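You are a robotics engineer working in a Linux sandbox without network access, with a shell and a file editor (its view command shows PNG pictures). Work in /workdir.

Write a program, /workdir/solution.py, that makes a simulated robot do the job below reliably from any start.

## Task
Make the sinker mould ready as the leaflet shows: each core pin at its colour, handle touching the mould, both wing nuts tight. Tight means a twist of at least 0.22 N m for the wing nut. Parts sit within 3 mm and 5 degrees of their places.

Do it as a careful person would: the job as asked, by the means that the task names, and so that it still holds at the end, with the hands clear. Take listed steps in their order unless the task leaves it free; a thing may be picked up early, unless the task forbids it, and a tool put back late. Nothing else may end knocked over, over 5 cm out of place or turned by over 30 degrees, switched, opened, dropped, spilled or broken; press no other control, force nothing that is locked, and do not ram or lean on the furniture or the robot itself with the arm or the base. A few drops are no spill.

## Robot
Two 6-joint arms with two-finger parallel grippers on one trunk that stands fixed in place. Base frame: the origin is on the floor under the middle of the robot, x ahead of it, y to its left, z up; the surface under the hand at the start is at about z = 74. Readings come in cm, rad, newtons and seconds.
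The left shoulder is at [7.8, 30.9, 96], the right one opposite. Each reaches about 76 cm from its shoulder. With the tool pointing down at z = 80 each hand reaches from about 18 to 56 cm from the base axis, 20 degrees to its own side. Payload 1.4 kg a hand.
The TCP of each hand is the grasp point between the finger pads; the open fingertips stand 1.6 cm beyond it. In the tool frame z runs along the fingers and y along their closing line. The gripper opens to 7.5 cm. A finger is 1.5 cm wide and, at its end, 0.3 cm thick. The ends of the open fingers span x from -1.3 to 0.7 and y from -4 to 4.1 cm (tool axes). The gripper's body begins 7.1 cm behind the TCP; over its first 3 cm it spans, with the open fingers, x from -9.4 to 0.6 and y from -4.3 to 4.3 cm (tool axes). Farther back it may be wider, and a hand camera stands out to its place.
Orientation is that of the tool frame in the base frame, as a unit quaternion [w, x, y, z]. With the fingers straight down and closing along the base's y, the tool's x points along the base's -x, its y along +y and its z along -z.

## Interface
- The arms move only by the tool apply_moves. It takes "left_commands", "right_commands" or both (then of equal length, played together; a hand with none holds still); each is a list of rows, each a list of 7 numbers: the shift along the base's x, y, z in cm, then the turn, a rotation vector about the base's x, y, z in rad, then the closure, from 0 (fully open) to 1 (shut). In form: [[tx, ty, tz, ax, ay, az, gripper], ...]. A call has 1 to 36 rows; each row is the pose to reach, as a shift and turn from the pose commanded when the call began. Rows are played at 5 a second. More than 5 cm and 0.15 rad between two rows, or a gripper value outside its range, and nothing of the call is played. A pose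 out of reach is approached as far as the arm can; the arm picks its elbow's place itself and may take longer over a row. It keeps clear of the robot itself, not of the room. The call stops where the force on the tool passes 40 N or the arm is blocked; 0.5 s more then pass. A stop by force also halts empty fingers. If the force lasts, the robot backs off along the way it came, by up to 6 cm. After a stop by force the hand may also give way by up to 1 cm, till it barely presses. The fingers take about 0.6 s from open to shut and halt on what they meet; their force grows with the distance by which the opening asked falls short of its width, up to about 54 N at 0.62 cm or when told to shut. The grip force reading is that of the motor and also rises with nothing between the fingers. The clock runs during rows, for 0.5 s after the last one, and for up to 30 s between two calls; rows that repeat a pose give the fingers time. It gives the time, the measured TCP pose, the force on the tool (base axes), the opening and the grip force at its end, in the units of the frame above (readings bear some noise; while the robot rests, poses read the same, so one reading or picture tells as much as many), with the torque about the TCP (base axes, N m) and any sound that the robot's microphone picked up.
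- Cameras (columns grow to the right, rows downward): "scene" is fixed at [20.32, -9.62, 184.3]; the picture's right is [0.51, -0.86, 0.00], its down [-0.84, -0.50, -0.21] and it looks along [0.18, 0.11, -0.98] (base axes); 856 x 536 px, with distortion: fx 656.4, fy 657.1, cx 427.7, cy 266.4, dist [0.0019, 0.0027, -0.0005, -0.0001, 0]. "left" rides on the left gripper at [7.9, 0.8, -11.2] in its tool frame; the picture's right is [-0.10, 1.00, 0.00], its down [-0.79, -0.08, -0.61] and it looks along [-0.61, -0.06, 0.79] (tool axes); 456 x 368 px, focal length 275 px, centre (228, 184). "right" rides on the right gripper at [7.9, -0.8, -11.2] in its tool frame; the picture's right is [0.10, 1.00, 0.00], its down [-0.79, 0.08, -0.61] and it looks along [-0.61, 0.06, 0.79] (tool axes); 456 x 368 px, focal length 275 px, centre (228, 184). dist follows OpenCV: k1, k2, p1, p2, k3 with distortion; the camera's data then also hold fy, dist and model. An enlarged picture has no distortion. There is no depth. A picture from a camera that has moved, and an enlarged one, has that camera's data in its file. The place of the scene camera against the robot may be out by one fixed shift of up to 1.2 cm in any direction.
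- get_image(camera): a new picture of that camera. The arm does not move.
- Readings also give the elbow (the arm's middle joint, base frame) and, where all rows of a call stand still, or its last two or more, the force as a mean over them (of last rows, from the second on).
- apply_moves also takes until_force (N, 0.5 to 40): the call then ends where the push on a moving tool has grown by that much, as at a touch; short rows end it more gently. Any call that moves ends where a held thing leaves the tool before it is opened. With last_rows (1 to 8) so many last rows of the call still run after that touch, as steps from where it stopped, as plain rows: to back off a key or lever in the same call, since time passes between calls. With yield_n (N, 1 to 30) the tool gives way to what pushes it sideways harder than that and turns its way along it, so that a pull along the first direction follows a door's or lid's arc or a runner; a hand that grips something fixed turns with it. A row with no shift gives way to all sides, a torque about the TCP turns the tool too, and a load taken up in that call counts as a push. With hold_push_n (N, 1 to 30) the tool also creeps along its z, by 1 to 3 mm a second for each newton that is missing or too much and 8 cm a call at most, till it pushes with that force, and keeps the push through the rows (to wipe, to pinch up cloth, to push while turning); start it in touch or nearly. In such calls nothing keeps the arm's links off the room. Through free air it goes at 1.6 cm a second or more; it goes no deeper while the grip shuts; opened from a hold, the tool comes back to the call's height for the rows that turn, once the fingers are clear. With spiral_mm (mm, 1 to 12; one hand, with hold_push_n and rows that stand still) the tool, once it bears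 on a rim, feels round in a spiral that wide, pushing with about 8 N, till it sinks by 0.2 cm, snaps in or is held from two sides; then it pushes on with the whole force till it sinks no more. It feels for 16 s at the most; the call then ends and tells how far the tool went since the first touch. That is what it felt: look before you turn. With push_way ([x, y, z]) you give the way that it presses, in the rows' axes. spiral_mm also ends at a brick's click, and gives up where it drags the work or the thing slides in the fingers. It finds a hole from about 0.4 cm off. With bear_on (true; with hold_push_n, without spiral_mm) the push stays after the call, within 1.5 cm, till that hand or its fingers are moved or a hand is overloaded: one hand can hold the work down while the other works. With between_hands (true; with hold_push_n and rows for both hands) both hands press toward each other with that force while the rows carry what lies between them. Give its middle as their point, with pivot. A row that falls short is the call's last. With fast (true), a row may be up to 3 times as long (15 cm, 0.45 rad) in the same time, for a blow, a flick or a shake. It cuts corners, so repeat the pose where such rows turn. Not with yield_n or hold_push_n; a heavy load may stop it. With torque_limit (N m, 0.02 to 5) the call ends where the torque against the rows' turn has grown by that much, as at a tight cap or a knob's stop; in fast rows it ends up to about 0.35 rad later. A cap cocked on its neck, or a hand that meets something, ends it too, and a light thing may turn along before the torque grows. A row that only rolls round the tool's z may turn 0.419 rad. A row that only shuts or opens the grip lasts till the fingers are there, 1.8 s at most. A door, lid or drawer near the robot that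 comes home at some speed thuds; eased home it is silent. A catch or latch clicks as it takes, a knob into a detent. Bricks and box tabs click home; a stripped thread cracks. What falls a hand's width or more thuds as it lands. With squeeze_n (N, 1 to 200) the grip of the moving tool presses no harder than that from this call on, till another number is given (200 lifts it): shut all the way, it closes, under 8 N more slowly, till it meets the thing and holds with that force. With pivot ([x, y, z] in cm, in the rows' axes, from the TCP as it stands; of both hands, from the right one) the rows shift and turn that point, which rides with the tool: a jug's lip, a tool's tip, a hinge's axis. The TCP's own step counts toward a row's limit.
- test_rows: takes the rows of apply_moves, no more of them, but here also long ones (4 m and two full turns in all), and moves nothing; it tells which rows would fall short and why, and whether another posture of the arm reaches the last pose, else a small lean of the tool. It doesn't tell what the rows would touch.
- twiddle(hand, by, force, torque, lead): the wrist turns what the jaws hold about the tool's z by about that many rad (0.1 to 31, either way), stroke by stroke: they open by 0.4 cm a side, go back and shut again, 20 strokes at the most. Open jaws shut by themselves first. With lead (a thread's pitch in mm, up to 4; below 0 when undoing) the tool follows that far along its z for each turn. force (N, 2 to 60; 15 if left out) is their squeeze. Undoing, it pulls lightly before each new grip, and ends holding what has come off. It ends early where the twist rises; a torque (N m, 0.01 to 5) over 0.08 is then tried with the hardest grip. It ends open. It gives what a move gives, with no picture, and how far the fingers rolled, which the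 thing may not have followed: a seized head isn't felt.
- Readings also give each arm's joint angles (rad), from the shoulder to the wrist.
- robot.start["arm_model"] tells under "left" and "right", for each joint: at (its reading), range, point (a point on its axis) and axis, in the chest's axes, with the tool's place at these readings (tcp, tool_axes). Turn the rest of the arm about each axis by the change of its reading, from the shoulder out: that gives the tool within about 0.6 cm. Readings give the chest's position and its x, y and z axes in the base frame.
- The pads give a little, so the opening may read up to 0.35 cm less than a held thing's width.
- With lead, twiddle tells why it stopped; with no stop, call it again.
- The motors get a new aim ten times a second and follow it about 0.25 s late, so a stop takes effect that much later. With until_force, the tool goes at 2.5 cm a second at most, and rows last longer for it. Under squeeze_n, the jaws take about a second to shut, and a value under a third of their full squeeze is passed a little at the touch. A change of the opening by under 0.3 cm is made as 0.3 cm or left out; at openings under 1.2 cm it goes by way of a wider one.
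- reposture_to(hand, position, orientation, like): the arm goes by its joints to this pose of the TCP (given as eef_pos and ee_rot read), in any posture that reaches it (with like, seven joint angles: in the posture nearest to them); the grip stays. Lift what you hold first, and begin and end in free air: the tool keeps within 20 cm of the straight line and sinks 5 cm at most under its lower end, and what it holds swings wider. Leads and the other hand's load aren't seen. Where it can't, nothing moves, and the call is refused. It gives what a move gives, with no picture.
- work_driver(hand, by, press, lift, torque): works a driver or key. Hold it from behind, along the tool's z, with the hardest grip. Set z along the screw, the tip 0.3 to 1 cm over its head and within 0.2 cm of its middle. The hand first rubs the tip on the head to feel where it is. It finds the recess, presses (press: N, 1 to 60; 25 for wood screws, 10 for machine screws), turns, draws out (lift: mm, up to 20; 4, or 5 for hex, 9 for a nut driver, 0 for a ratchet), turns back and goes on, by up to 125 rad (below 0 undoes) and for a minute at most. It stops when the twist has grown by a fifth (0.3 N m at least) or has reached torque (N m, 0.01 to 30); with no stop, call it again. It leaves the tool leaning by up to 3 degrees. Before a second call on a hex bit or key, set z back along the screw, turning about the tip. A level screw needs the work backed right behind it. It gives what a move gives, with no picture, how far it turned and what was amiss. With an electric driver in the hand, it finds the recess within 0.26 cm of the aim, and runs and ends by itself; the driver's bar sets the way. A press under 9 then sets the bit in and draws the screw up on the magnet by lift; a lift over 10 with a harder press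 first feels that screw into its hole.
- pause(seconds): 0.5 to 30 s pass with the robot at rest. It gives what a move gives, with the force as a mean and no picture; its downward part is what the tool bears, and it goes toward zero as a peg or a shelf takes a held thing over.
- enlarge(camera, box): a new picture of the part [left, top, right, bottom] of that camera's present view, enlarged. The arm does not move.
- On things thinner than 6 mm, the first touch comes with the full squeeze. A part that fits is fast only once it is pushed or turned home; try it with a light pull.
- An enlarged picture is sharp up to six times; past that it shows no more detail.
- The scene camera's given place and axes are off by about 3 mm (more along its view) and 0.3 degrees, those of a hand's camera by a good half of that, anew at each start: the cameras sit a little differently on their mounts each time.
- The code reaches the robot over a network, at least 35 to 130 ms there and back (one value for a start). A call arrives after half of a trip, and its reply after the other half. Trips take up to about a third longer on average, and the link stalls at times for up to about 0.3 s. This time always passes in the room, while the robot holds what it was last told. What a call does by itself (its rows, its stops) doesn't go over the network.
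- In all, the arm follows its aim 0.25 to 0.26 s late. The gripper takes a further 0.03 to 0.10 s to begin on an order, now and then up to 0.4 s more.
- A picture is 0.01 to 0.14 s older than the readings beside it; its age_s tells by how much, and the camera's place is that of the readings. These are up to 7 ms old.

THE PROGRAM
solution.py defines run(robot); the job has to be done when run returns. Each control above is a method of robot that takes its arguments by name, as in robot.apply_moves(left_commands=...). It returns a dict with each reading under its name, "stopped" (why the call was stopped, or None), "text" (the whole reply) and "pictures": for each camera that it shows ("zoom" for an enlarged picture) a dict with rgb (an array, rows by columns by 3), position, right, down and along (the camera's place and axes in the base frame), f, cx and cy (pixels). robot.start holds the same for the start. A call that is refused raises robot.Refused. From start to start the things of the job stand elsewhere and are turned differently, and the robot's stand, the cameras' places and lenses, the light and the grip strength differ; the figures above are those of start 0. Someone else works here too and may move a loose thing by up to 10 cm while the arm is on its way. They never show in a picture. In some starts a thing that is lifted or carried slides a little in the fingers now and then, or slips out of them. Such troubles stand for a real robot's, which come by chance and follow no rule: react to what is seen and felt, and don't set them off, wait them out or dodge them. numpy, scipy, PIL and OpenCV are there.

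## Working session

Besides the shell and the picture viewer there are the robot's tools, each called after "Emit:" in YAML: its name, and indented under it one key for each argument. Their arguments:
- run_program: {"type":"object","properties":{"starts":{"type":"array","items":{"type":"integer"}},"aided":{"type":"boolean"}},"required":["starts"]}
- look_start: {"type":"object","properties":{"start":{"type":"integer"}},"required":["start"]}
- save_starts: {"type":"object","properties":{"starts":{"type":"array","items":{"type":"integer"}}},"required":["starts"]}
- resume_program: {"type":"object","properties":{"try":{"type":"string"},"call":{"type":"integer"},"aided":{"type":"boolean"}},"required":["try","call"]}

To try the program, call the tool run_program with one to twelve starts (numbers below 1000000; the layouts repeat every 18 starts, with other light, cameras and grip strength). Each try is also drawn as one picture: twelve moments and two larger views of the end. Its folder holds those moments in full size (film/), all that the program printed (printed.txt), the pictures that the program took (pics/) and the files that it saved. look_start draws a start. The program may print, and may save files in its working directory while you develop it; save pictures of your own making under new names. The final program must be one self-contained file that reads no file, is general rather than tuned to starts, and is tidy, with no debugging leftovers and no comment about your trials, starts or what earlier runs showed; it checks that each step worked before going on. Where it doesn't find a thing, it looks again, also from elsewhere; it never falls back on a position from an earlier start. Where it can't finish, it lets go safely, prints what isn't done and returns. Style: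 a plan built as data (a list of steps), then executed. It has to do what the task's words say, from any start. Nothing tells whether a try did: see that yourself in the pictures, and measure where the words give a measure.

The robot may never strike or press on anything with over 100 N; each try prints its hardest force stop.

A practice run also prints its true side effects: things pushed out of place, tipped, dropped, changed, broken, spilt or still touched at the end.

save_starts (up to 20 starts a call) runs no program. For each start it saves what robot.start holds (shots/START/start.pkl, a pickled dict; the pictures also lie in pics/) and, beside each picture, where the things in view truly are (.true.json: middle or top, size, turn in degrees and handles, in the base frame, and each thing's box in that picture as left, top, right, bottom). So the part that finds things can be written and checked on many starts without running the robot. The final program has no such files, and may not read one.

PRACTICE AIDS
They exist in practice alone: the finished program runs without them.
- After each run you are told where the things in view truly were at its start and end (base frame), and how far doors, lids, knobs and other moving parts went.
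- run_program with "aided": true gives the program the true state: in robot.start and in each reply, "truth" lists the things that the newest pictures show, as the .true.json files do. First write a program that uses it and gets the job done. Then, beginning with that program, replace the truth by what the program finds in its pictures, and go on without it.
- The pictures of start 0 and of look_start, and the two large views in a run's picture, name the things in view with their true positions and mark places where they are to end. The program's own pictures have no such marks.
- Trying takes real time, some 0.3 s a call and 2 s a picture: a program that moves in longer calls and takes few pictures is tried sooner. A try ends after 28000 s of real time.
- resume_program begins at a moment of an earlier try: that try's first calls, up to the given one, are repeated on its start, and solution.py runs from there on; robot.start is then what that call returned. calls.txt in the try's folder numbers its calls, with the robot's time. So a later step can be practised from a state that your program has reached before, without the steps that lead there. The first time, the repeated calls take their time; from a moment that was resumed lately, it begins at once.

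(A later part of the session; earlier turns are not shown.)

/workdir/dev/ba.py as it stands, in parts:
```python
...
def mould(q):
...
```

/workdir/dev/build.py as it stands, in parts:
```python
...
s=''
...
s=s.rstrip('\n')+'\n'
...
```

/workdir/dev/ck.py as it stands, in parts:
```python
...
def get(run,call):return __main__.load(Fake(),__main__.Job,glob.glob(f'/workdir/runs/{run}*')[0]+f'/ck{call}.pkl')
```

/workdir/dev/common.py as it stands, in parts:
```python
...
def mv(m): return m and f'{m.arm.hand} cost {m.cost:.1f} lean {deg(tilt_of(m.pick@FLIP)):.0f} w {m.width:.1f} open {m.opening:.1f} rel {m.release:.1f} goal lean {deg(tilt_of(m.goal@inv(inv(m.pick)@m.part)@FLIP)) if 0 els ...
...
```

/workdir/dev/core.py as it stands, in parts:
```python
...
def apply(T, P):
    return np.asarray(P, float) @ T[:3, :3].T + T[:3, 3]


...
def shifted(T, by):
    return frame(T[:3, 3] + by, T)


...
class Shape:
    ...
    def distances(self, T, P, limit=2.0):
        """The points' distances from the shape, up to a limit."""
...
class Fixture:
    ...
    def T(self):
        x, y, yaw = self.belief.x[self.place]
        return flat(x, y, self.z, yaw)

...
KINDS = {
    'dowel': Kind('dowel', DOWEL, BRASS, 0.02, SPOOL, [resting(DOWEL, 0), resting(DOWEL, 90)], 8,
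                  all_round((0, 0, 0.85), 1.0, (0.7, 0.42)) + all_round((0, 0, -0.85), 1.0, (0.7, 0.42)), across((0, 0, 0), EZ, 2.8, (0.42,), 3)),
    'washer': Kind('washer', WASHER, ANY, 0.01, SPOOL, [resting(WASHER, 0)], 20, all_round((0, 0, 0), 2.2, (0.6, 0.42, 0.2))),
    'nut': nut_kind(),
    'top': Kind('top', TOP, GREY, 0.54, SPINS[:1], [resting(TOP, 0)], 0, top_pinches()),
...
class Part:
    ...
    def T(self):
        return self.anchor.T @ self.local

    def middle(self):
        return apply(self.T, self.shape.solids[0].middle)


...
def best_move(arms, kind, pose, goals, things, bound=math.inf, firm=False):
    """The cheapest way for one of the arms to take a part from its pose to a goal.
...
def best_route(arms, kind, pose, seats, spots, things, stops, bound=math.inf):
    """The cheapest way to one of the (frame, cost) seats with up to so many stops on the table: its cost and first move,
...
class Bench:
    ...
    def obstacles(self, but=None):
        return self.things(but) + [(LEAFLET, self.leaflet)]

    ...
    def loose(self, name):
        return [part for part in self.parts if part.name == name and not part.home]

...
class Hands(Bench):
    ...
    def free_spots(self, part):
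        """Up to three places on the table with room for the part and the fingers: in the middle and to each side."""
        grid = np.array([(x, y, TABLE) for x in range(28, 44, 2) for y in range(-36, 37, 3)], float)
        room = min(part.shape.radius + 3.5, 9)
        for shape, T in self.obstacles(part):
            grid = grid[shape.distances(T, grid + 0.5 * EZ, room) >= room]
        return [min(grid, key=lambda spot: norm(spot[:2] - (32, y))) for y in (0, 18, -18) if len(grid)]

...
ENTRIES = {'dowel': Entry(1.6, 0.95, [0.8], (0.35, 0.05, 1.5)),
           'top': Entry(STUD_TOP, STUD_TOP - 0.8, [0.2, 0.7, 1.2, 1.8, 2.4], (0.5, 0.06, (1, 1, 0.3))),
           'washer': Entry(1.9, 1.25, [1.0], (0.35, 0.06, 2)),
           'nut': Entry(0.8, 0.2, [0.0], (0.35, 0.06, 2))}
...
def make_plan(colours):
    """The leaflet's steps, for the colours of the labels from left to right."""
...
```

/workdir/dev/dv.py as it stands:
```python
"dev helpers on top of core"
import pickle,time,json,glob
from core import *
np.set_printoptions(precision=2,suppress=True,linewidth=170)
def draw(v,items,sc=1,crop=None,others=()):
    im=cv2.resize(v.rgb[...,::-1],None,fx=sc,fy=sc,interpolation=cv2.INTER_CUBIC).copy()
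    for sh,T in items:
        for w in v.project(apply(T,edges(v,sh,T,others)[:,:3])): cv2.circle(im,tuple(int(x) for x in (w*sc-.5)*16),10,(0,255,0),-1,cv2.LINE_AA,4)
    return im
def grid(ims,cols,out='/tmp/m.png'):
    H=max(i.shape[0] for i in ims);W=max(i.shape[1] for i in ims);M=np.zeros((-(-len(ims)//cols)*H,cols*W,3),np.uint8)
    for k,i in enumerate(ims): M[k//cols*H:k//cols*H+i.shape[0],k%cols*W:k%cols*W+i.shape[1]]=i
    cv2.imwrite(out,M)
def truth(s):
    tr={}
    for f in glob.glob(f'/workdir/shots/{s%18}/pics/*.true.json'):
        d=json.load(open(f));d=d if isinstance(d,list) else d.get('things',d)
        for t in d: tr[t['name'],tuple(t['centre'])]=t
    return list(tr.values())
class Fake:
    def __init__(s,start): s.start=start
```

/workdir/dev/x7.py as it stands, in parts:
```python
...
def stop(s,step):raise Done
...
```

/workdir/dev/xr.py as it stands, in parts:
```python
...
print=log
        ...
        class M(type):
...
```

```bash
cd /workdir/dev; sed -i 's/flush();w=x.split()\[2:\];/flush();w=x.split()[2:] or ["dd","dd"];/' S; ./S 048 | grep -v UNSETT | cut -c1-260 | head -150
```

```text
== 048_start146 1549 calls 1444s
  (rec3) 111:mw (SURP2,drag2,check2) 155:ld 
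  173 INJECT {'dowel': 0, 'nut': 1}
  175 apply_moves heard: thud
  177 DROPPED dowel 0.21 [40.32  7.79 86.65] [-12.59  -7.68   9.65]
   177:dd 
  177 left dowel in its hole: the held thing left the tool
   (rec1) 187:ld 227:rd 290:mw 290:1 329:2 
   409:3 
   469:4 514:5 (rec1) 
  531 blue pin in groove 5: the blue pin is not where it was
   535:5 (rec1) 
  551 blue pin in groove 5: the blue pin is not where it was
   (check1) 563:5 
   618:6 677:tw 677:to 
   759:cb 759:lw 817:rw 859:ln 914:rn 
  936 apply_moves heard: thud
  938 DROPPED nut 0.5 [ 44.49 -32.54  87.16] [27.68 -1.9  10.16]
   938:dd 
  938 right nut on its stud: the held thing left the tool
   (rec1) 948:rn 
   (set_d1) 1059:lnT (take_14,tq2) 1260:rnT (take_14,tq2) 1466:mi (SURP2,drag2,check2) 
  1549 The mould is ready.
== 048_start147 680 calls 955s
  (rec4) 125:mw 125:ld 
  143 INJECT {'dowel': 1, 'pin': 0, 'washer': 1, 'nut': 0}
   186:rd 
  205 DROPPED dowel 0.5 [53.35 -4.66 86.18] [-1.57  7.19  9.18]
   205:dd 
  205 right dowel in its hole: the held thing left the tool
   (rec1) 215:rd (rec1) 
  226 right dowel in its hole: the dowel is not where it was
   (check1) 240:rd (set_d1,rec1) 
  284 right dowel in its hole: the dowel is not where it was
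   288:rd (rec1) 
  297 right dowel in its hole: the dowel is not where it was
   (check1) 311:rd 
   376:mw 376:1 
  400 DROPPED blue pin 0.81 [42.71  7.1  87.06] [-12.77  -4.08  10.06]
   400:dd 
  400 blue pin in groove 1: the held thing left the tool
   (rec2) 420:1 475:2 517:3 576:4 632:5 
  632 blue pin in groove 5: neither arm can bring the blue pin to its place
   636:5 
  636 blue pin in groove 5: neither arm can bring the blue pin to its place
   (check1) 648:5 
  648 blue pin in groove 5: neither arm can bring the blue pin to its place
   652:5 
  652 blue pin in groove 5: neither arm can bring the blue pin to its place
   (check1) 666:5 
  666 blue pin in groove 5: neither arm can bring the blue pin to its place
   670:5 
  670 blue pin in groove 5: neither arm can bring the blue pin to its place
   674:5 
  674 blue pin in groove 5: neither arm can bring the blue pin to its place
  680 Not done: blue pin in groove 5; yellow pin in groove 6; top within reach; top on the mould; clamp board in its place; left washer on its stu
== 048_start148 552 calls 1038s
  (rec3) 119:mw 119:ld 
  136 INJECT {'dowel': 0, 'washer': 0}
  140 DROPPED dowel 0.75 [49.67 10.54 86.56] [-15.88   1.82   9.56]
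   140:dd 
  140 left dowel in its hole: the held thing left the tool
   (rec1) 150:ld 
   201:rd 
  208 right dowel in its hole: there is no room for the fingers at the dowel
   212:rd (set_d1) 
  291 right dowel in its hole: the fingers cannot get to the dowel
   (check1) 301:rd 
  347 right dowel in its hole: the fingers cannot get to the dowel
   351:rd 
  396 right dowel in its hole: the fingers cannot get to the dowel
   (check1) 406:rd 
  450 right dowel in its hole: the fingers cannot get to the dowel
   454:rd 
  497 right dowel in its hole: the fingers cannot get to the dowel
   501:rd 
  546 right dowel in its hole: the fingers cannot get to the dowel
  552 Not done: right dowel in its hole; mould within reach for the
== 048_start149 517 calls 641s
  (SURP1,rec3) 111:mw (SURP2,drag2,check2) 152:ld 
  170 INJECT {'dowel': 0, 'pin': 1, 'nut': 0}
  174 DROPPED dowel 0.43 [42.49 21.76 87.04] [-26.87  -5.79  10.04]
   174:dd 
  174 left dowel in its hole: the held thing left the tool
   (rec1) 184:ld 
   236:rd (rec1) 
  245 right dowel in its hole: the dowel is not where it was
   249:rd 297:mw 297:1 341:2 
  363 DROPPED red pin 0.23 [42.86 13.67 87.03] [-18.87  -4.32  10.03]
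   363:dd 
  363 red pin in groove 2: the held thing left the tool
   (rec1) 373:2 
   428:3 469:4 
  469 red pin in groove 4: neither arm can bring the red pin to its place
   473:4 
  473 red pin in groove 4: neither arm can bring the red pin to its place
   (check1) 485:4 
  485 red pin in groove 4: neither arm can bring the red pin to its place
   489:4 
  489 red pin in groove 4: neither arm can bring the red pin to its place
   (check1) 503:4 
  503 red pin in groove 4: neither arm can bring the red pin to its place
   507:4 
  507 red pin in groove 4: neither arm can bring the red pin to its place
   511:4 
  511 red pin in groove 4: neither arm can bring the red pin to its place
  517 Not done: red pin in groove 4; blue pin in groove 5; yellow pin in groove 6; top within reach; top on the mould; clamp board in its place; l
== 048_start150 1722 calls 1573s
  (rec3) 111:mw (SURP3,drag3,check3) 180:ld 
  197 INJECT {'dowel': 0, 'washer': 0, 'nut': 0}
  199 apply_moves heard: thud
  201 DROPPED dowel 0.05 [45.18 41.26 87.31] [-41.08  -1.38  10.31]
   201:dd 
  201 left dowel in its hole: the held thing left the tool
   (rec1) 211:ld 
   274:rd (SURP1) 315:mw 315:1 375:2 
   435:3 
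   508:4 557:5 
   634:6 
   710:tw 710:to (regri1) 814:cb 814:lw 
  841 DROPPED washer 0.46 [47.39 -7.41 86.79] [7.59 0.68 9.79]
   841:dd 
  841 left washer on its stud: the held thing left the tool
   (rec1) 851:lw (set_d1) 925:rw 
   1031:ln 
  1057 apply_moves heard: thud
  1059 DROPPED nut 0.06 [ 53.05 -34.71  86.74] [34.91  6.36  9.74]
   1059:dd 
  1059 left nut on its stud: the held thing left the tool
   (rec1) 1069:ln 1130:rn 1192:lnT (take_14,tq2) 1392:rnT (take_14,tq2) 1599:mi (SURP1,drag1,check1) 
  1632 apply_moves stopped in row 4 (left hand): the force on the tool passed its limit at 40 N (the readings are
   (SURP2,drag2,check2) 
  1722 The mould is ready.
== 048_start151 373 calls 548s
  (rec3) 119:mw (SURP2,drag2,check2) 167:ld 
  184 INJECT {'dowel': 1, 'nut': 0, 'top': 0}
   222:rd 
  246 apply_moves heard: thud
  248 DROPPED dowel 0.5 [57.78 12.54 86.49] [-12.56  12.66   9.49]
   248:dd 
  248 right dowel in its hole: the held thing left the tool
   (rec1) 258:rd (rec1) 
  267 right dowel in its hole: the dowel is not where it was
   (check1) 279:rd (rec1) 
  290 right dowel in its hole: the dowel is not where it was
   294:rd (rec1) 
  303 right dowel in its hole: the dowel is not where it was
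   (check1) 315:rd (rec1) 
  326 right dowel in its hole: the dowel is not where it was
   330:rd (rec1) 
```

```bash
cd /workdir/dev; W=260 N=60 ./L 048_start147 398 430 'xxxx' ; echo; W=260 N=60 ./L 048_start149 360 375 'xxxx'; cat ck.py t36.py; cat dbg.py
```

```text
[400 710s] DROPPED blue pin 0.81 [42.71  7.1  87.06] [-12.77  -4.08  10.06]
[400 710s] CHECKPOINT dropped
[400 710s] blue pin in groove 1: the held thing left the tool
[406 713s]   fix mould left q 0.98 n 529 [ 0.11 -0.12  0.16] [-0.21 -0.18  0.07]
[409 714s]   fix mould left q 0.90 n 287 [ 0.03 -0.06  0.08] [-0.13 -0.03  0.08]
[410 717s] recognise [42.64  7.09 85.9 ] -> None cpu 1.7
[412 719s]   fix mould left q 0.97 n 696 [-0.09 -0.2   0.06] [-0.16  0.02 -0.12]
[412 719s]   fix pin board left q 0.95 n 359 [ 0.03 -0.03 -0.02] [-0.04  0.04 -0.03]
[412 719s]   fix clamp board left q 1.00 n 53 [-0.   -0.    0.01] [0.   0.   0.01]
[414 720s]   fix pin board left none 32
[414 720s]   fix mould left q 0.91 n 573 [-0.21 -0.1  -0.05] [-0.03  0.18 -0.08]
[414 720s]   fix clamp board left q 1.00 n 88 [-0.    0.01 -0.02] [-0.    0.01 -0.01]
[416 721s]   fix pin board left q 0.98 n 321 [ 0.04 -0.21 -0.07] [-0.19  0.04 -0.12]
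[419 723s]   fix pin board left q 0.99 n 223 [-0.05 -0.05 -0.07] [-0.04  0.13  0.11]
[420 726s] recognise [39.38 16.22 73.95] -> ('blue pin', array([38.83, 16.33, 74.71]), 90, -103) cpu 2.7
[420 726s] < refind None cpu 5
[420 726s] < recover None cpu 5
[420 726s] CHECKPOINT before blue pin in groove 1
[420 727s] < plan_route blue pin [44.7 26.8 76.8] tilt 89 yaw -96 left cost 1.0 lean 8 w 1.4 open 3.8 rel 2.8 goal lean 0 goal lean 7 stop None 
[420 727s] > pick 
[422 729s]   fix pin board left q 0.96 n 350 [-0.07 -0.25  0.02] [-0.12  0.05 -0.27]
[423 729s]   sight q 0.89 n 85 [-0.04 -0.07  0.02] [-0.1 -0.2 -0.1] sd [0.05 0.01 0.08]
[426 731s]   fix pin board left q 0.97 n 325 [-0.04  0.06 -0.  ] [0.06 0.01 0.08]
[427 731s]   sight q 0.87 n 80 [ 0.01  0.04 -0.02] [ 0.  -0.1  0. ] sd [0.06 0.01 0.08]

[363 415s] DROPPED red pin 0.23 [42.86 13.67 87.03] [-18.87  -4.32  10.03]
[363 415s] CHECKPOINT dropped
[363 415s] red pin in groove 2: the held thing left the tool
[369 418s]   fix pin board left q 0.98 n 318 [0.08 0.09 0.01] [ 0.03 -0.03  0.04]
[372 420s]   fix pin board left q 1.00 n 204 [-0.07  0.04 -0.03] [0.04 0.13 0.08]
[373 433s] recognise [42.8  13.66 85.84] -> ('red pin', array([42.82, 13.55, 74.75]), 91, 91) cpu 3.1
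[373 433s] < refind None cpu 3
[373 433s] < recover None cpu 3
[373 433s] CHECKPOINT before red pin in groove 2
[373 434s] < plan_route red pin [42.7 32.4 76.9] tilt 91 yaw -89 left cost 1.0 lean 8 w 1.4 open 3.8 rel 2.8 goal lean 0 goal lean 9 stop None 
[373 434s] > pick 
[375 437s]   fix pin board left q 0.95 n 313 [-0.15 -0.15 -0.07] [-0.02  0.14 -0.3 ]
"ck.get(run,call) -> Job from a checkpoint, with the current core.py"
import glob,pickle,os,tempfile,__main__
os.chdir(tempfile.mkdtemp())
exec(open('/workdir/dev/core.py').read(),__main__.__dict__);exec(open('/workdir/dev/common.py').read(),__main__.__dict__)
class Fake:
    start=None
    class Refused(Exception):pass
def get(run,call):return __main__.load(Fake(),__main__.Job,glob.glob(f'/workdir/runs/{run}*')[0]+f'/ck{call}.pkl')
"routes for all loose parts at a checkpoint"
import ck,sys,time,builtins
from __main__ import *
def show(run,call,names):
    B=ck.get(run,call);import __main__ as M;B.plan=M.make_plan(B.colours)
    for name in names:
        for p in B.loose(name):
          for step in [s for s in B.plan if s.part==name and s.title not in B.done and s.method is not M.Job.tighten][:2]:
            rises=M.ENTRIES[name].releases if name in M.ENTRIES else [0.];alike=M.SPINS if name=='nut' else M.KINDS[name].alike
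            seats=[(B.mould.T@M.shifted(step.seat,r*M.EZ)@t,r-rises[0]) for r in rises for t in alike]
            B.loose=lambda n:[p];out=[]
            for M.SNUG in (0,9):
                t=time.time()
                try:
                    _,r=B.plan_route(name,seats);m=r.move;out.append(f'{r.cost:.1f} {m.arm.hand[0]} w{m.width:.1f} o{m.opening:.1f} lean{M.deg(M.tilt_of(m.pick@M.FLIP)):.0f} {"stop" if r.stop is not None else ""} {time.time()-t:.0f}s')
                except M.Trouble:out.append('none')
            del B.loose
            if out[0].split()[:-1]!=out[1].split()[:-1] or ALL or out[0]=='none':print(run,call,name,p.middle().round(1),round(M.deg(M.tilt_of(p.T))),step.title[:5],' | '.join(out),flush=True)
ALL=len(sys.argv)>3
if ALL:show(sys.argv[1],int(sys.argv[2]),sys.argv[3:])
else:
    import re
    L=open(f'/workdir/runs/{sys.argv[1]}/log.txt').read()
    for title,names in(('left dowel in',['dowel']),(r'\w+ pin in groove 1',['red pin','blue pin','yellow pin']),('top on',['top']),('left washer',['washer']),('left nut on',['nut'])):
        show(sys.argv[1],int(re.search(r'\[(\d+) \d+s\] CHECKPOINT before '+title,L)[1]),names)
# development hooks: everything verbose goes to log.txt, overlays to ov/
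import os,builtins
LOG=open('log.txt','w');T0=time.time();STATE={'calls':0,'ov':0,'truth':[],'rec':[]}
def log(*a): builtins.print(f"[{STATE['calls']} {time.time()-T0:.0f}s]",*a,file=LOG,flush=True)
def hook(robot):
    pickle.dump(robot.start,open('start.pkl','wb'));os.makedirs('ov',exist_ok=True);STATE['truth0']=robot.start.get('truth');STATE['mould']=([t for t in STATE['truth0'] or [] if t['name']=='sinker mould'] or [dict(centre=(50,0),yaw=-90)])[0]
    for name in('apply_moves','get_image','enlarge','reposture_to','pause','twiddle'):
        def wrap_(f,name=name):
            def g(**k):
                r=f(**k);STATE['calls']+=1
                if r.get('truth'):
                    STATE['truth']=r['truth']
                    for t in r['truth']:
                        if t['name']=='sinker mould':STATE['mould']=t
                ex=[l for l in r['text'].split('\n') if l and not l.startswith(('stops so far','left_','right_','chest','time_s','left joints','right joints'))]
                if ex and name not in('get_image','enlarge'): log('  !',name,' / '.join(ex)[:300])
                STATE['rec'].append((name,k,{a:b for a,b in r.items() if a not in('text','pictures')}))
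                return r
            return g
        setattr(robot,name,wrap_(getattr(robot,name)))
def overlay(views,shape,T,others,tag):
    ims=[]
    for v in views:
        im=v.rgb[...,::-1].copy()
        for w in v.project(apply(T,edges(v,shape,T,others)[:,:3])): cv2.circle(im,tuple(int(x) for x in (w-.5)*16),9,(0,255,0),-1,cv2.LINE_AA,4)
        ims.append(im)
    STATE['ov']+=1;im=np.hstack(ims);cv2.putText(im,f"{STATE['calls']} {tag}",(3,360),0,.5,(0,255,255),1)
    cv2.imwrite(f"ov/{STATE['calls']:04d}_{STATE['ov']:03d}.jpg",im,[cv2.IMWRITE_JPEG_QUALITY,90])
_measure=Fixture.measure
def measure(self,arm,views,others):
    f=_measure(self,arm,views,others)
    if f:
        d=gap(f.T,self.T);log('  fix',self.name,arm.hand,f'q {f.quality:.2f} n {f.count}',d[:3],np.degrees(d[3:]))
        overlay([v.moved(arm.camera()) for v in views],CLOSED_MOULD if self.closed else self.shape,f.T,[o for o in others if not(self.closed and o[0] is TOP)],f'{self.name} {f.quality:.2f}')
    else:log('  fix',self.name,arm.hand,'none',len(edges(views[0].moved(arm.camera()),self.shape,self.T,others)))
    return f
Fixture.measure=measure
_loosen=Belief.loosen
def loosen(self,part,sigma):
    if part.stop-part.start==3 and np.max(sigma)<9:log('SURPRISE',part,sigma)
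    _loosen(self,part,sigma)
Belief.loosen=loosen
def finish():
    pickle.dump(STATE['rec'],open('rec.pkl','wb'));builtins.print('calls',STATE['calls'],'real %.0f s'%(time.time()-T0),'cpu %.0f'%time.process_time())
_sight=sight
QUIET=[False]
def sight(view,others,shape,T,spread,reach=0.0):
    s=_sight(view,others,shape,T,spread,reach)
    if not QUIET[0]:
        d=gap(s.T,T);log(f'  sight q {s.quality:.2f} n {s.count}',d[:3],np.degrees(d[3:]).round(1),'sd',np.sqrt(np.diag(s.spread))[:3]);overlay([view],shape,s.T,others,f'{s.quality:.2f}')
    return s
_rec=Bench.recognise
def recognise(self,point,names):
    QUIET[0]=True;V=[];z={h:a.zoom for h,a in self.arms.items()}
    for h,a in self.arms.items(): a.zoom=lambda *x,h=h:(V.append(z[h](*x)),V[-1])[1]
    t=time.process_time()
    try:p=_rec(self,point,names)
    finally:
        QUIET[0]=False
        for a in self.arms.values(): del a.zoom
    log('recognise',point,'->',p and (p.name,p.middle(),round(deg(tilt_of(p.T))),round(deg(yaw_of(p.T)))),'cpu %.1f'%(time.process_time()-t))
    V=V or [self.active.wide.moved(self.active.camera())]
    overlay(V,p.shape if p else DOWEL,p.T if p else frame(point),[],p.name if p else 'none')
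    return p
Bench.recognise=recognise
def true_parts(B,names=None):
    "compare with truth in the mould's frame"
    tr=STATE['truth'];m=[t for t in tr if t['name']=='sinker mould']
    return [(t['name'],t['centre'],t['yaw'],t['tilt']) for t in tr if not names or any(n in t['name'] for n in names)]
```

```bash
cd /workdir/dev; python build.py xr.py >/dev/null; cat build.py; cat > t38.py <<'E'
"routes for loose parts at a checkpoint"
import ck,sys,time,builtins
from __main__ import *
import __main__ as M
def show(run,call,name):
    B=ck.get(run,call);B.plan=M.make_plan(B.colours)
    print('mould',B.mould.T[:2,3],'pb',B.pin_board.T[:2,3],'cb',B.clamp_board.T[:2,3])
    for p in B.loose(name):
        step=[s for s in B.plan if s.part==name and s.title not in B.done][0]
        rises=M.ENTRIES[name].releases if name in M.ENTRIES else [0.];alike=M.SPINS if name=='nut' else M.KINDS[name].alike
        seats=[(B.mould.T@M.shifted(step.seat,r*M.EZ)@t,r-rises[0]) for r in rises for t in alike]
        print(name,p.middle(),'z axis',p.T[:3,2],'spots',B.free_spots(p))
        print(' room',[round(float(s.distances(T,M.apply(p.T,p.shape.points)).min()),2) for s,T in B.obstacles(p)])
        for stops in (0,1,2):
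            t=time.time();r=M.best_route(list(B.arms.values()),p.kind,p.T,seats,B.free_spots(p),B.obstacles(p),stops)
            print(' ',stops,r and (round(r.cost,1),M.mv(r.move),None if r.stop is None else (r.stop[:3,3],r.stop[:3,2])),round(time.time()-t))
        for spot in B.free_spots(p):
          for rest in p.kind.rests:
            m=M.best_move(list(B.arms.values()),p.kind,p.T,M.functools.partial(M.set_downs,p.kind,rest,spot,seats[0][0]),B.obstacles(p))
            print('   to',spot,M.mv(m),m and m.goal[:3,2])
show(sys.argv[1],int(sys.argv[2]),sys.argv[3])
E
./r t38.py 048_start147 632 'blue pin'; ./r t38.py 048_start149 469 'red pin'
```

```text
"build.py [extra dev file]: concatenates the parts into ../solution.py"
import sys,glob
s=''
for f in sorted(glob.glob('/workdir/dev/p[0-9][0-9]_*.py')):
    t=open(f).read()
    if 'p10' in f:t=t[t.index('# ---'):]
    s+=t.rstrip('\n')+('\n\n' if 'p00' in f else '\n\n\n')
s=s.rstrip('\n')+'\n'
open('/workdir/dev/core.py','w').write(s)
for f in sys.argv[1:]: s+='\n\n'+open(f).read()
open('/workdir/solution.py','w').write(s)
mould [46.05 -6.  ] pb [49.4  27.94] cb [ 53.17 -38.17]
blue pin [38.89 16.2  74.71] z axis [-0.98  0.22  0.01] spots [array([28.,  0., 74.]), array([30., 21., 74.]), array([ 28., -18.,  74.])]
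 room [2.0, 0.23, 2.0, 2.0, 2.0, 2.0, 2.0, 2.0, 2.0, 2.0, 2.0, 2.0, 2.0, 2.0, 2.0, 2.0]
  0 None 0
  1 None 5
  2 None 0
   to [28.  0. 74.] None None
   to [30. 21. 74.] None None
   to [ 28. -18.  74.] None None
mould [44.94 -5.58] pb [47.25 27.15] cb [ 50.13 -36.  ]
red pin [42.81 13.55 74.75] z axis [ 1.    0.01 -0.02] spots [array([28.,  0., 74.]), array([28., 18., 74.]), array([ 32., -27.,  74.])]
 room [2.0, 0.75, 2.0, 2.0, 2.0, 2.0, 2.0, 2.0, 2.0, 2.0, 2.0, 2.0, 2.0, 2.0, 2.0, 2.0]
  0 None 1
  1 None 5
  2 None 1
   to [28.  0. 74.] None None
   to [28. 18. 74.] None None
   to [ 32. -27.  74.] None None
```

```bash
cd /workdir/dev; W=230 N=70 ./L 048_start148 201 348 '  fix|> pick'; echo; W=230 N=40 ./L 048_start151 248 292 '> pick'
```

```text
[201 257s]   sight q 0.98 n 66 [-0.   -0.01 -0.03] [0.3 1.3 0.3] sd [0.06 0.01 0.08]
[201 257s]   sight q 0.98 n 66 [-0.   -0.01 -0.03] [0.3 1.3 0.3] sd [0.06 0.01 0.08]
[201 257s] < miss dowel [ 0.01  0.   -0.03][-1.3  0.1  0.3] [([-9.88, 1.5, -0.2], 0, 96)] 
[201 257s] CHECKPOINT before right dowel in its hole
[201 564s] < plan_route dowel [50.3  9.4 74.8] tilt 73 yaw 20 left cost 5.5 lean 42 w 1.0 open 2.1 rel 2.4 goal lean 0 goal lean 18 stop [32.   0.  74.5] cpu 120
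[204 573s]   sight q 0.68 n 100 [-0.02 -0.03  0.11] [-2.2 -2.  -1.2] sd [0.   0.06 0.04]
[204 573s]   sight q 0.89 n 133 [-0.01 -0.17  0.02] [-2.5 -4.1 -0.4] sd [0.01 0.28 0.18]
[208 575s]   sight q 0.92 n 100 [-0.02 -0.04 -0.  ] [-0.2 -0.4  0.3] sd [0.02 0.19 0.09]
[208 575s] X pick Trouble('there is no room for the fingers at the dowel')
[208 575s] right dowel in its hole: there is no room for the fingers at the dowel
[212 577s] < recover None 
[212 577s] CHECKPOINT before right dowel in its hole
[212 734s] < plan_route dowel [50.3  9.2 74.8] tilt 68 yaw 18 left cost 4.4 lean 36 w 1.0 open 2.1 rel 2.4 goal lean 0 goal lean 10 stop [32.   0.  74.5] cpu 122
[215 743s]   sight q 0.78 n 93 [0.02 0.24 0.08] [ 0.1 -0.6  0.3] sd [0.04 0.12 0.08]
[221 745s]   sight q 0.61 n 60 [ 0.02 -0.    0.02] [ 0.1 -0.7  0.5] sd [0.04 0.12 0.07]
[221 745s]   sight q 0.62 n 61 [ 0.06 -0.14 -0.06] [-0.7 -1.4  1. ] sd [0.1  0.31 0.16]
[225 747s]   sight q 0.89 n 52 [ 0.02 -0.03 -0.07] [-0.   0.  -0.2] sd [0.05 0.13 0.05]
[230 750s]   sight q 0.85 n 51 [-0.04 -0.01 -0.02] [0.1 0.3 0.2] sd [0.04 0.01 0.07]
[230 750s]   sight q 0.89 n 53 [-0.04 -0.02 -0.02] [0.1 0.3 0.2] sd [0.15 0.02 0.23]
[230 750s] < pick w 0.88 held [-0.46 -0.01  1.49] vs plan [ 0.06 -0.01 -0.02  0.    0.01  0.  ] 
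[233 752s]   sight q 0.96 n 57 [-0. -0.  0.] [ 0.  -0.1  0.1] sd [0.04 0.01 0.07]
[233 752s]   sight q 0.92 n 55 [-0.02 -0.01  0.02] [ 0.1 -0.2  0.2] sd [0.14 0.01 0.22]
[242 758s]   sight q 0.97 n 132 [ 0.06 -0.03 -0.  ] [-0.5 -0.4 -0. ] sd [0.05 0.06 0.11]
[242 758s] < set_down ['dowel [31.9 -0.  74.5] tilt 89 yaw 45'] 
[242 777s] < plan_route dowel [31.9 -0.  74.5] tilt 89 yaw 45 right cost 10.2 lean 42 w 1.0 open 3.4 rel 2.4 goal lean 0 goal lean 49 stop None cpu 14
[247 786s]   sight q 0.98 n 125 [0.1  0.48 0.19] [-0.5  0.5  0.1] sd [0.01 0.01 0.08]
[254 789s]   sight q 0.98 n 122 [ 0.02 -0.01 -0.  ] [-0.2  0.2  0.2] sd [0.01 0.01 0.08]
[263 794s] UNSETTLED grasp [ 0.05 -0.12 -0.55] (0.25, 0.2)
[265 795s]   sight q 0.99 n 124 [-0.03  0.02 -0.  ] [0.1 0.2 0. ] sd [0.01 0.02 0.08]
[273 798s] UNSETTLED grasp [-0.06 -0.03 -1.  ] (0.1, 0.1)
[282 804s] UNSETTLED grasp [-0.05 -0.09 -0.93] (0.1, 0.1)
[291 808s] UNSETTLED grasp [ 0.01 -0.17 -0.79] (0.1, 0.1)
[291 808s] X pick Trouble('the fingers cannot get to the dowel')
[291 808s] right dowel in its hole: the fingers cannot get to the dowel
[295 810s] < recover None 
[301 815s] < check_fixtures [45.7  -4.88] -97.6 [([44.4, -5.5, 77.1], -99.0)] 
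[301 815s] CHECKPOINT before right dowel in its hole
[301 829s] < plan_route dowel [32.   0.5 74.6] tilt 90 yaw 45 right cost 9.9 lean 42 w 1.0 open 3.4 rel 2.4 goal lean 0 goal lean 48 stop None cpu 12
[304 834s]   sight q 0.99 n 124 [ 0.02 -0.01 -0.  ] [-0.   0.2 -0. ] sd [0.01 0.01 0.09]
[310 837s]   sight q 0.99 n 124 [-0.   -0.02  0.  ] [-0.   0.2  0.1] sd [0.01 0.01 0.09]
[319 841s] UNSETTLED grasp [ 0.06 -0.12 -0.53] (0.25, 0.2)
[321 842s]   sight q 1.00 n 125 [-0.02  0.02 -0.  ] [0.  0.1 0. ] sd [0.01 0.02 0.08]
[329 845s] UNSETTLED grasp [ 0.   -0.1  -0.98] (0.1, 0.1)
[338 849s] UNSETTLED grasp [ 0.05 -0.1  -0.82] (0.1, 0.1)
[347 852s] UNSETTLED grasp [ 0.06 -0.14 -0.73] (0.1, 0.1)
[347 852s] X pick Trouble('the fingers cannot get to the dowel')
[347 852s] right dowel in its hole: the fingers cannot get to the dowel

[248 285s] DROPPED dowel 0.5 [57.78 12.54 86.49] [-12.56  12.66   9.49]
[248 285s] CHECKPOINT dropped
[248 285s] right dowel in its hole: the held thing left the tool
[254 287s]   fix mould left none 0
[254 288s]   fix pin board left q 0.96 n 256 [ 0.01 -0.08 -0.03] [-0.07 -0.06  0.04]
[257 289s]   fix mould left q 0.96 n 270 [-0.13 -0.02  0.03] [ 0.02  0.12 -0.12]
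[258 300s] recognise [58.2  12.42 84.38] -> ('dowel', array([56.36, 13.07, 74.5 ]), 90, 65) cpu 3.1
[258 300s] < refind None cpu 3
[258 300s] < recover None cpu 3
[258 300s] CHECKPOINT before right dowel in its hole
[258 319s] < plan_route dowel [56.4 13.1 74.5] tilt 90 yaw 65 left cost 5.7 lean 46 w 1.0 open 3.4 rel 2.4 goal lean 0 goal lean 36 stop [32.   0.  75.4] cpu 6
[260 322s]   fix mould left none 33
[260 323s]   fix pin board left q 0.92 n 60 [-0.02 -0.1  -0.06] [-0.    0.03  0.05]
[261 323s]   sight q 0.53 n 61 [ 0.02  0.01 -0.05] [-0.2  0.  -0. ] sd [0.06 0.03 0.03]
[261 323s]   sight q 0.56 n 63 [ 0.03 -0.02 -0.08] [-0.1  0.8 -0.8] sd [0.3  0.16 0.15]
[263 324s]   fix mould left q 1.00 n 43 [0.1  0.04 0.06] [ 0.01 -0.12  0.01]
[266 326s]   fix mould left q 0.96 n 309 [-0.1  -0.03  0.01] [ 0.04  0.11 -0.07]
[267 337s] recognise [56.35 13.11 74.5 ] -> ('dowel', array([56.3 , 13.09, 74.49]), 90, 64) cpu 3.0
[267 337s] < refind None 
[267 337s] X pick Trouble('the dowel is not where it was')
[267 337s] right dowel in its hole: the dowel is not where it was
[271 339s] < recover None 
[273 340s]   fix mould left q 0.96 n 566 [ 0.08 -0.07  0.1 ] [-0.16 -0.11  0.1 ]
[273 340s]   fix pin board left none 0
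[273 340s]   fix clamp board left q 0.92 n 80 [-0.02 -0.02  0.02] [-0.01 -0.   -0.01]
[273 340s]   fix mould left q 0.96 n 564 [-0.   -0.    0.01] [-0.03  0.01  0.06]
[275 342s]   fix pin board left q 0.99 n 423 [-0.11 -0.25 -0.1 ] [-0.11  0.18 -0.22]
[275 342s]   fix mould left none 0
[275 342s]   fix clamp board left none 0
[275 342s]   fix pin board left q 0.99 n 434 [-0.01 -0.01 -0.  ] [ 0.02  0.01 -0.03]
[279 345s]   fix clamp board right q 1.00 n 142 [-0.07 -0.29 -0.  ] [-0.25  0.05 -0.04]
[279 345s]   fix mould right q 0.99 n 47 [ 0.02 -0.03 -0.02] [ 0.02  0.   -0.01]
[279 345s]   fix pin board right none 0
[279 345s]   fix clamp board right q 1.00 n 142 [-0.01 -0.    0.01] [-0.03  0.01  0.06]
[279 345s] < check_fixtures [46.61 -1.37] -83.3 [([43.7, -1.1, 77.1], -83.0)] 
[279 345s] CHECKPOINT before right dowel in its hole
[279 364s] < plan_route dowel [56.3 13.  74.5] tilt 90 yaw 64 left cost 5.8 lean 46 w 1.0 open 3.4 rel 2.4 goal lean 0 goal lean 36 stop [32.   0.  75.4] cpu 5
[283 367s]   fix mould left none 31
[283 367s]   fix pin board left q 1.00 n 64 [-0.03  0.34  0.  ] [ 0.   -0.11  0.55]
[284 368s]   sight q 0.53 n 60 [ 0.11  0.05 -0.08] [-0.4 -0.1 -0.1] sd [0.07 0.04 0.03]
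```

```bash
cd /workdir/dev; cat pc.py tr.py t34.py; ls ../runs/048_start148 ../runs/048_start148/film; ./r t34.py 048_start148 right 244 292 | head -60
```

```text
"pc.py run cols call... : montage of the pictures taken at (or just before) these calls"
import glob,cv2,sys,os
from dv import grid
d=sorted(glob.glob(f"/workdir/runs/{sys.argv[1]}*"))[0];calls=open(d+'/calls.txt').read().split('\n')
P=sorted((f for f in glob.glob(d+'/pics/*.png') if '/000_' not in f),key=lambda f:int(os.path.basename(f).split('_')[0]))
idx=[i+1 for i,l in enumerate(calls) if 'get_image' in l or 'enlarge' in l][-len(P):];ims=[]
for c in sys.argv[3:]:
    if c[0]=='o':im=cv2.imread(sorted(f for f in glob.glob(d+'/ov/*.jpg') if int(os.path.basename(f)[:4])<=int(c[1:]))[-1])[:,-456:].copy()
    else:
        k=max(i for i,x in enumerate(idx) if x<=int(c));im=cv2.imread(P[k]);cv2.putText(im,str(idx[k]),(3,15),0,.5,(0,255,255),1)
    ims.append(im)
grid(ims,int(sys.argv[2]))
"tr.py run from to name: readings and truth by call"
import pickle,sys,glob
R=pickle.load(open(sorted(glob.glob(f"/workdir/runs/{sys.argv[1]}*"))[0]+'/rec.pkl','rb'));last=None
for i in range(int(sys.argv[2]),int(sys.argv[3])+1):
    n,k,r=R[i-1]
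    if n!='apply_moves':continue
    h='right' if 'right_commands' in k else 'left';t=[(t['centre'],t['yaw'],t['tilt']) for t in r.get('truth') or [] if sys.argv[4] in t['name']]
    print(i,h[0],len(k[h+'_commands']),r[h+'_eef_pos'],r[h+'_gripper_width'],r[h+'_gripper_force'],r[h+'_force'],t if t!=last else '');last=t
"aim bias from the force readings: t34.py run hand from to step"
import sys,pickle,glob
exec(open('/workdir/dev/core.py').read())
np.set_printoptions(precision=1,suppress=True,linewidth=170)
def biases(run):
  R=pickle.load(open(glob.glob(f'/workdir/runs/{run}*')[0]+'/rec.pkl','rb'));A={};out=[]
  for i,(n,k,r) in enumerate(R,1):
    if n=='reposture_to':
        h=k['hand'];w,x,y,z=k['orientation'];A[h]=frame(k['position'],Rotation.from_quat([x,y,z,w]).as_matrix());rows=[]
    elif n=='apply_moves':
        h='right' if 'right_commands' in k else 'left';rows=k[h+'_commands'];A[h]=nudge(A[h],np.array(rows[-1][:6]))
    else:continue
    w,x,y,z=r[h+'_ee_rot'];T=frame(r[h+'_eef_pos'],Rotation.from_quat([x,y,z,w]).as_matrix())
    if r['stopped']:A[h]=T
    q=inverse(h,T)[0];aim=inverse(h,A[h])[0]
    tau=jacobian(h,q).T@np.r_[np.array(r[h+'_force'])/100,r[h+'_wrist_torque']]
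    out.append((i,h,n[:3],len(rows),np.degrees(aim),np.degrees(q-aim),r['stopped'] or ''))
  return out
if __name__=='__main__' and len(sys.argv)>2:
  for o in biases(sys.argv[1]):
    if o[1]==sys.argv[2] and int(sys.argv[3])<=o[0]<=int(sys.argv[4]):print(o[0],*o[2:])
../runs/048_start148:
calls.txt
ck119.pkl
ck140.pkl
ck150.pkl
ck201.pkl
ck212.pkl
ck301.pkl
ck351.pkl
ck406.pkl
ck454.pkl
ck501.pkl
film
film.png
log.txt
ov
pics
printed.txt
rec.pkl
solution.py
start.pkl

../runs/048_start148/film:
00_0s.png
01_26s.png
02_67s.png
03_96s.png
04_122s.png
05_180s.png
06_228s.png
07_380s.png
08_476s.png
09_595s.png
10_817s.png
11_880s.png
244 rep 0 [-40.3   5.9   9.4 -21.4  -0.8 -10.7] [0.1 0.5 0.  0.1 0.1 0.3] 
245 app 30 [ 69.8  61.1 -15.2 -24.9 -38.4 -58.2] [ 0.3  0.2 -0.2 -0.1  1.   0.5] 
248 app 6 [ 69.8  64.8 -18.  -26.  -38.3 -58.3] [ 0.2  0.1 -0.4  0.   0.4  0.2] 
249 app 3 [ 69.5  64.8 -18.5 -25.4 -37.8 -58.4] [-0.4  0.  -0.1  0.1  0.1 -0.1] 
250 app 3 [ 69.8  64.8 -18.5 -25.4 -37.8 -58. ] [ 0.4 -0.   0.  -0.   0.   0.1] 
251 app 3 [ 69.5  64.8 -18.5 -25.4 -37.8 -57.9] [-0.2  0.  -0.   0.   0.   0.1] 
252 app 3 [ 69.8  64.8 -18.5 -25.4 -37.8 -57.9] [ 0.1  0.1 -0.1  0.1 -0.   0.1] 
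255 app 5 [ 69.9  66.1 -18.2 -27.4 -38.3 -58.7] [ 0.2 -0.4 -0.4  1.2  0.1  0.1] 
256 app 3 [ 70.   66.4 -18.5 -27.1 -38.4 -58.7] [-0.  -0.7 -0.   0.9  0.2  0.1] 
257 app 3 [ 70.   66.4 -18.5 -27.1 -38.4 -58.7] [ 0.  -0.7 -0.   0.9  0.2  0.1] 
258 app 3 [ 70.   66.4 -18.5 -27.1 -38.4 -58.7] [ 0.  -0.7 -0.1  0.9  0.2  0.1] 
259 app 3 [ 70.   66.4 -18.6 -27.  -38.2 -58.8] [ 0.  -0.7  0.1  0.7  0.   0.1] 
260 app 3 [ 69.6  66.4 -18.6 -27.  -38.2 -58.7] [ 0.3 -0.4 -0.4  1.2 -0.1  0.1] 
261 app 3 [ 69.6  66.5 -18.7 -26.8 -38.2 -58.7] [ 0.3 -0.6 -0.2  1.1  0.   0.1] 
262 app 3 [ 69.6  66.5 -18.8 -26.8 -38.2 -58.7] [ 0.2 -0.6 -0.2  1.   0.   0. ] 
263 app 3 [ 69.6  66.5 -18.8 -26.8 -38.2 -58.7] [ 0.2 -0.6 -0.2  1.   0.   0. ] 
266 app 3 [ 69.9  66.9 -18.8 -27.4 -37.8 -58.7] [ 0.1 -1.  -0.2  1.5 -0.5  0.1] 
267 app 3 [ 70.   67.  -18.8 -27.4 -37.8 -58.7] [ 0.  -1.1 -0.2  1.6 -0.3  0. ] 
268 app 3 [ 70.   67.  -18.9 -27.3 -38.2 -58.2] [-0.  -1.1 -0.   1.5 -0.1 -0.2] 
269 app 3 [ 70.   67.  -18.9 -27.3 -37.9 -58.5] [ 0.  -1.1  0.   1.4 -0.5  0. ] 
270 app 3 [ 70.   67.  -18.9 -27.2 -37.9 -58.5] [ 0.1 -1.1 -0.1  1.6 -0.4 -0.1] 
271 app 3 [ 70.1  67.1 -19.  -27.1 -37.9 -58.5] [-0.  -1.2 -0.   1.5 -0.3 -0.1] 
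272 app 3 [ 70.1  67.2 -19.1 -27.1 -38.3 -58.1] [-0.  -1.1 -0.   1.6 -0.2 -0.3] 
273 app 3 [ 70.   67.2 -19.2 -26.9 -38.  -58.4] [ 0.  -1.2 -0.   1.5 -0.5 -0.1] 
274 app 4 [ 69.9  65.6 -17.9 -27.2 -38.1 -58.7] [ 0.1  0.2 -0.8  1.1 -0.3 -0. ] 
275 app 3 [ 70.   66.8 -18.6 -27.4 -38.  -58.7] [-0.  -0.9 -0.2  1.4 -0.4  0.1] 
276 app 3 [ 70.   66.9 -18.7 -27.3 -38.  -58.7] [ 0.  -0.9 -0.4  1.6 -0.4  0. ] 
277 app 3 [ 70.   67.  -19.  -27.  -38.1 -58.7] [ 0.  -1.1 -0.   1.2 -0.4  0. ] 
278 app 3 [ 70.   67.  -19.  -27.  -38.1 -58.7] [ 0.1 -1.1  0.1  1.2 -0.4 -0. ] 
279 app 3 [ 70.1  67.  -19.  -27.  -38.1 -58.7] [-0.  -1.1 -0.1  1.3 -0.3  0.1] 
280 app 3 [ 70.1  67.1 -19.1 -26.8 -38.1 -58.7] [-0.1 -1.2  0.1  1.1 -0.3 -0. ] 
281 app 3 [ 70.   67.1 -19.1 -26.8 -38.1 -58.7] [-0.  -1.2  0.1  1.1 -0.3 -0. ] 
282 app 3 [ 70.   67.1 -19.1 -26.8 -38.1 -58.7] [ 0.  -1.  -0.3  1.6 -0.3  0. ] 
283 app 4 [ 69.9  65.6 -17.9 -27.2 -38.1 -58.7] [ 0.1 -0.  -0.5  0.8 -0.2 -0. ] 
284 app 3 [ 70.   66.6 -18.4 -27.4 -38.1 -58.7] [ 0.  -1.  -0.   1.  -0.2  0.1] 
285 app 3 [ 70.   66.6 -18.5 -27.4 -38.1 -58.7] [ 0.  -1.  -0.   1.  -0.2  0.1] 
286 app 3 [ 70.   66.6 -18.5 -27.4 -38.1 -58.7] [ 0.2 -1.1  0.2  0.9 -0.3  0. ] 
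287 app 3 [ 70.2  66.6 -18.4 -27.4 -38.4 -59.1] [-0.1 -1.   0.   0.9 -0.1  0.1] 
288 app 3 [ 70.1  66.7 -18.5 -27.3 -38.5 -58.9] [ 0.1 -0.8 -0.4  1.3 -0.3  0.2] 
289 app 3 [ 69.7  66.6 -18.6 -27.2 -37.8 -58.8] [ 0.3 -0.8 -0.2  1.2 -0.5  0. ] 
290 app 3 [ 69.7  66.7 -18.7 -27.1 -37.8 -58.8] [ 0.3 -0.8 -0.1  1.1 -0.5  0. ] 
291 app 3 [ 69.7  66.7 -18.7 -27.1 -37.8 -58.8] [ 0.2 -0.7 -0.3  1.3 -0.4  0.1] 
292 app 1 [ 69.9  65.8 -18.7 -26.1 -38.2 -58.8] [ 0.1  0.1 -0.2  0.2  0.   0. ] 
```

```bash
cd /workdir/dev; ./r pc.py 048_start148 3 246 o247 264 o265 ; ./r tr.py 048_start148 244 275 dowel | cut -c1-200; cp /tmp/m.png /tmp/m1.png; ./r pc.py 048_start151 3 o258 260 o261 o284
```

```text
245 r 30 [31.11, 1.12, 79.01] 3.36 0.0 [-0.8, -3.2, -0.9] [([32.9, -0.2, 74.5], 44.0, 90), ([49.5, 3.7, 76.8], -3.0, 0)]
248 r 6 [31.56, 1.76, 77.37] 3.36 0.0 [-0.6, 0.8, -0.1] 
249 r 3 [32.02, 1.28, 77.45] 3.36 0.1 [0.4, 2.1, -0.1] 
250 r 3 [31.41, 1.72, 77.45] 3.36 0.1 [-0.9, -1.2, 0.7] 
251 r 3 [31.91, 1.31, 77.44] 3.36 0.0 [0.0, -5.5, 0.4] 
252 r 3 [31.56, 1.62, 77.44] 3.36 0.1 [-1.3, -3.5, 1.2] 
255 r 5 [31.58, 1.66, 76.86] 3.36 0.0 [0.2, 0.6, 2.1] 
256 r 3 [31.61, 1.64, 76.86] 3.36 0.1 [-1.7, -2.5, 3.5] 
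257 r 3 [31.59, 1.66, 76.86] 3.36 0.0 [-1.4, -3.5, 3.8] 
258 r 3 [31.6, 1.67, 76.88] 3.36 0.1 [-2.6, -5.7, 3.2] 
259 r 3 [31.57, 1.69, 76.88] 3.36 0.0 [-1.5, -4.2, 3.8] 
260 r 3 [31.66, 1.64, 76.88] 3.36 0.0 [-2.6, -7.5, 3.7] 
261 r 3 [31.67, 1.64, 76.89] 3.36 0.0 [-2.5, -5.6, 3.2] 
262 r 3 [31.68, 1.64, 76.89] 3.36 0.1 [-1.8, -8.1, 3.8] 
263 r 3 [31.69, 1.65, 76.89] 3.33 0.1 [-1.4, -3.3, 3.0] 
266 r 3 [31.65, 1.69, 76.88] 3.33 0.0 [-1.9, -0.8, 3.9] 
267 r 3 [31.63, 1.68, 76.89] 3.33 0.0 [-1.2, -0.6, 4.8] 
268 r 3 [31.65, 1.64, 76.91] 3.33 0.0 [-0.3, -0.2, 5.1] 
269 r 3 [31.64, 1.65, 76.9] 3.33 0.0 [-1.5, -0.5, 4.8] 
270 r 3 [31.6, 1.68, 76.91] 3.33 0.1 [-1.1, -2.5, 4.4] 
271 r 3 [31.6, 1.69, 76.91] 3.33 0.1 [-2.3, -4.7, 4.6] 
272 r 3 [31.65, 1.64, 76.94] 3.33 0.0 [-1.6, -6.3, 4.9] 
273 r 3 [31.65, 1.65, 76.94] 3.33 0.0 [-1.9, -3.7, 4.4] 
274 r 4 [31.67, 1.68, 76.94] 3.36 0.0 [-0.1, 2.8, 0.2] 
275 r 3 [31.67, 1.67, 76.89] 3.33 0.1 [-2.5, -2.8, 3.9] 
```

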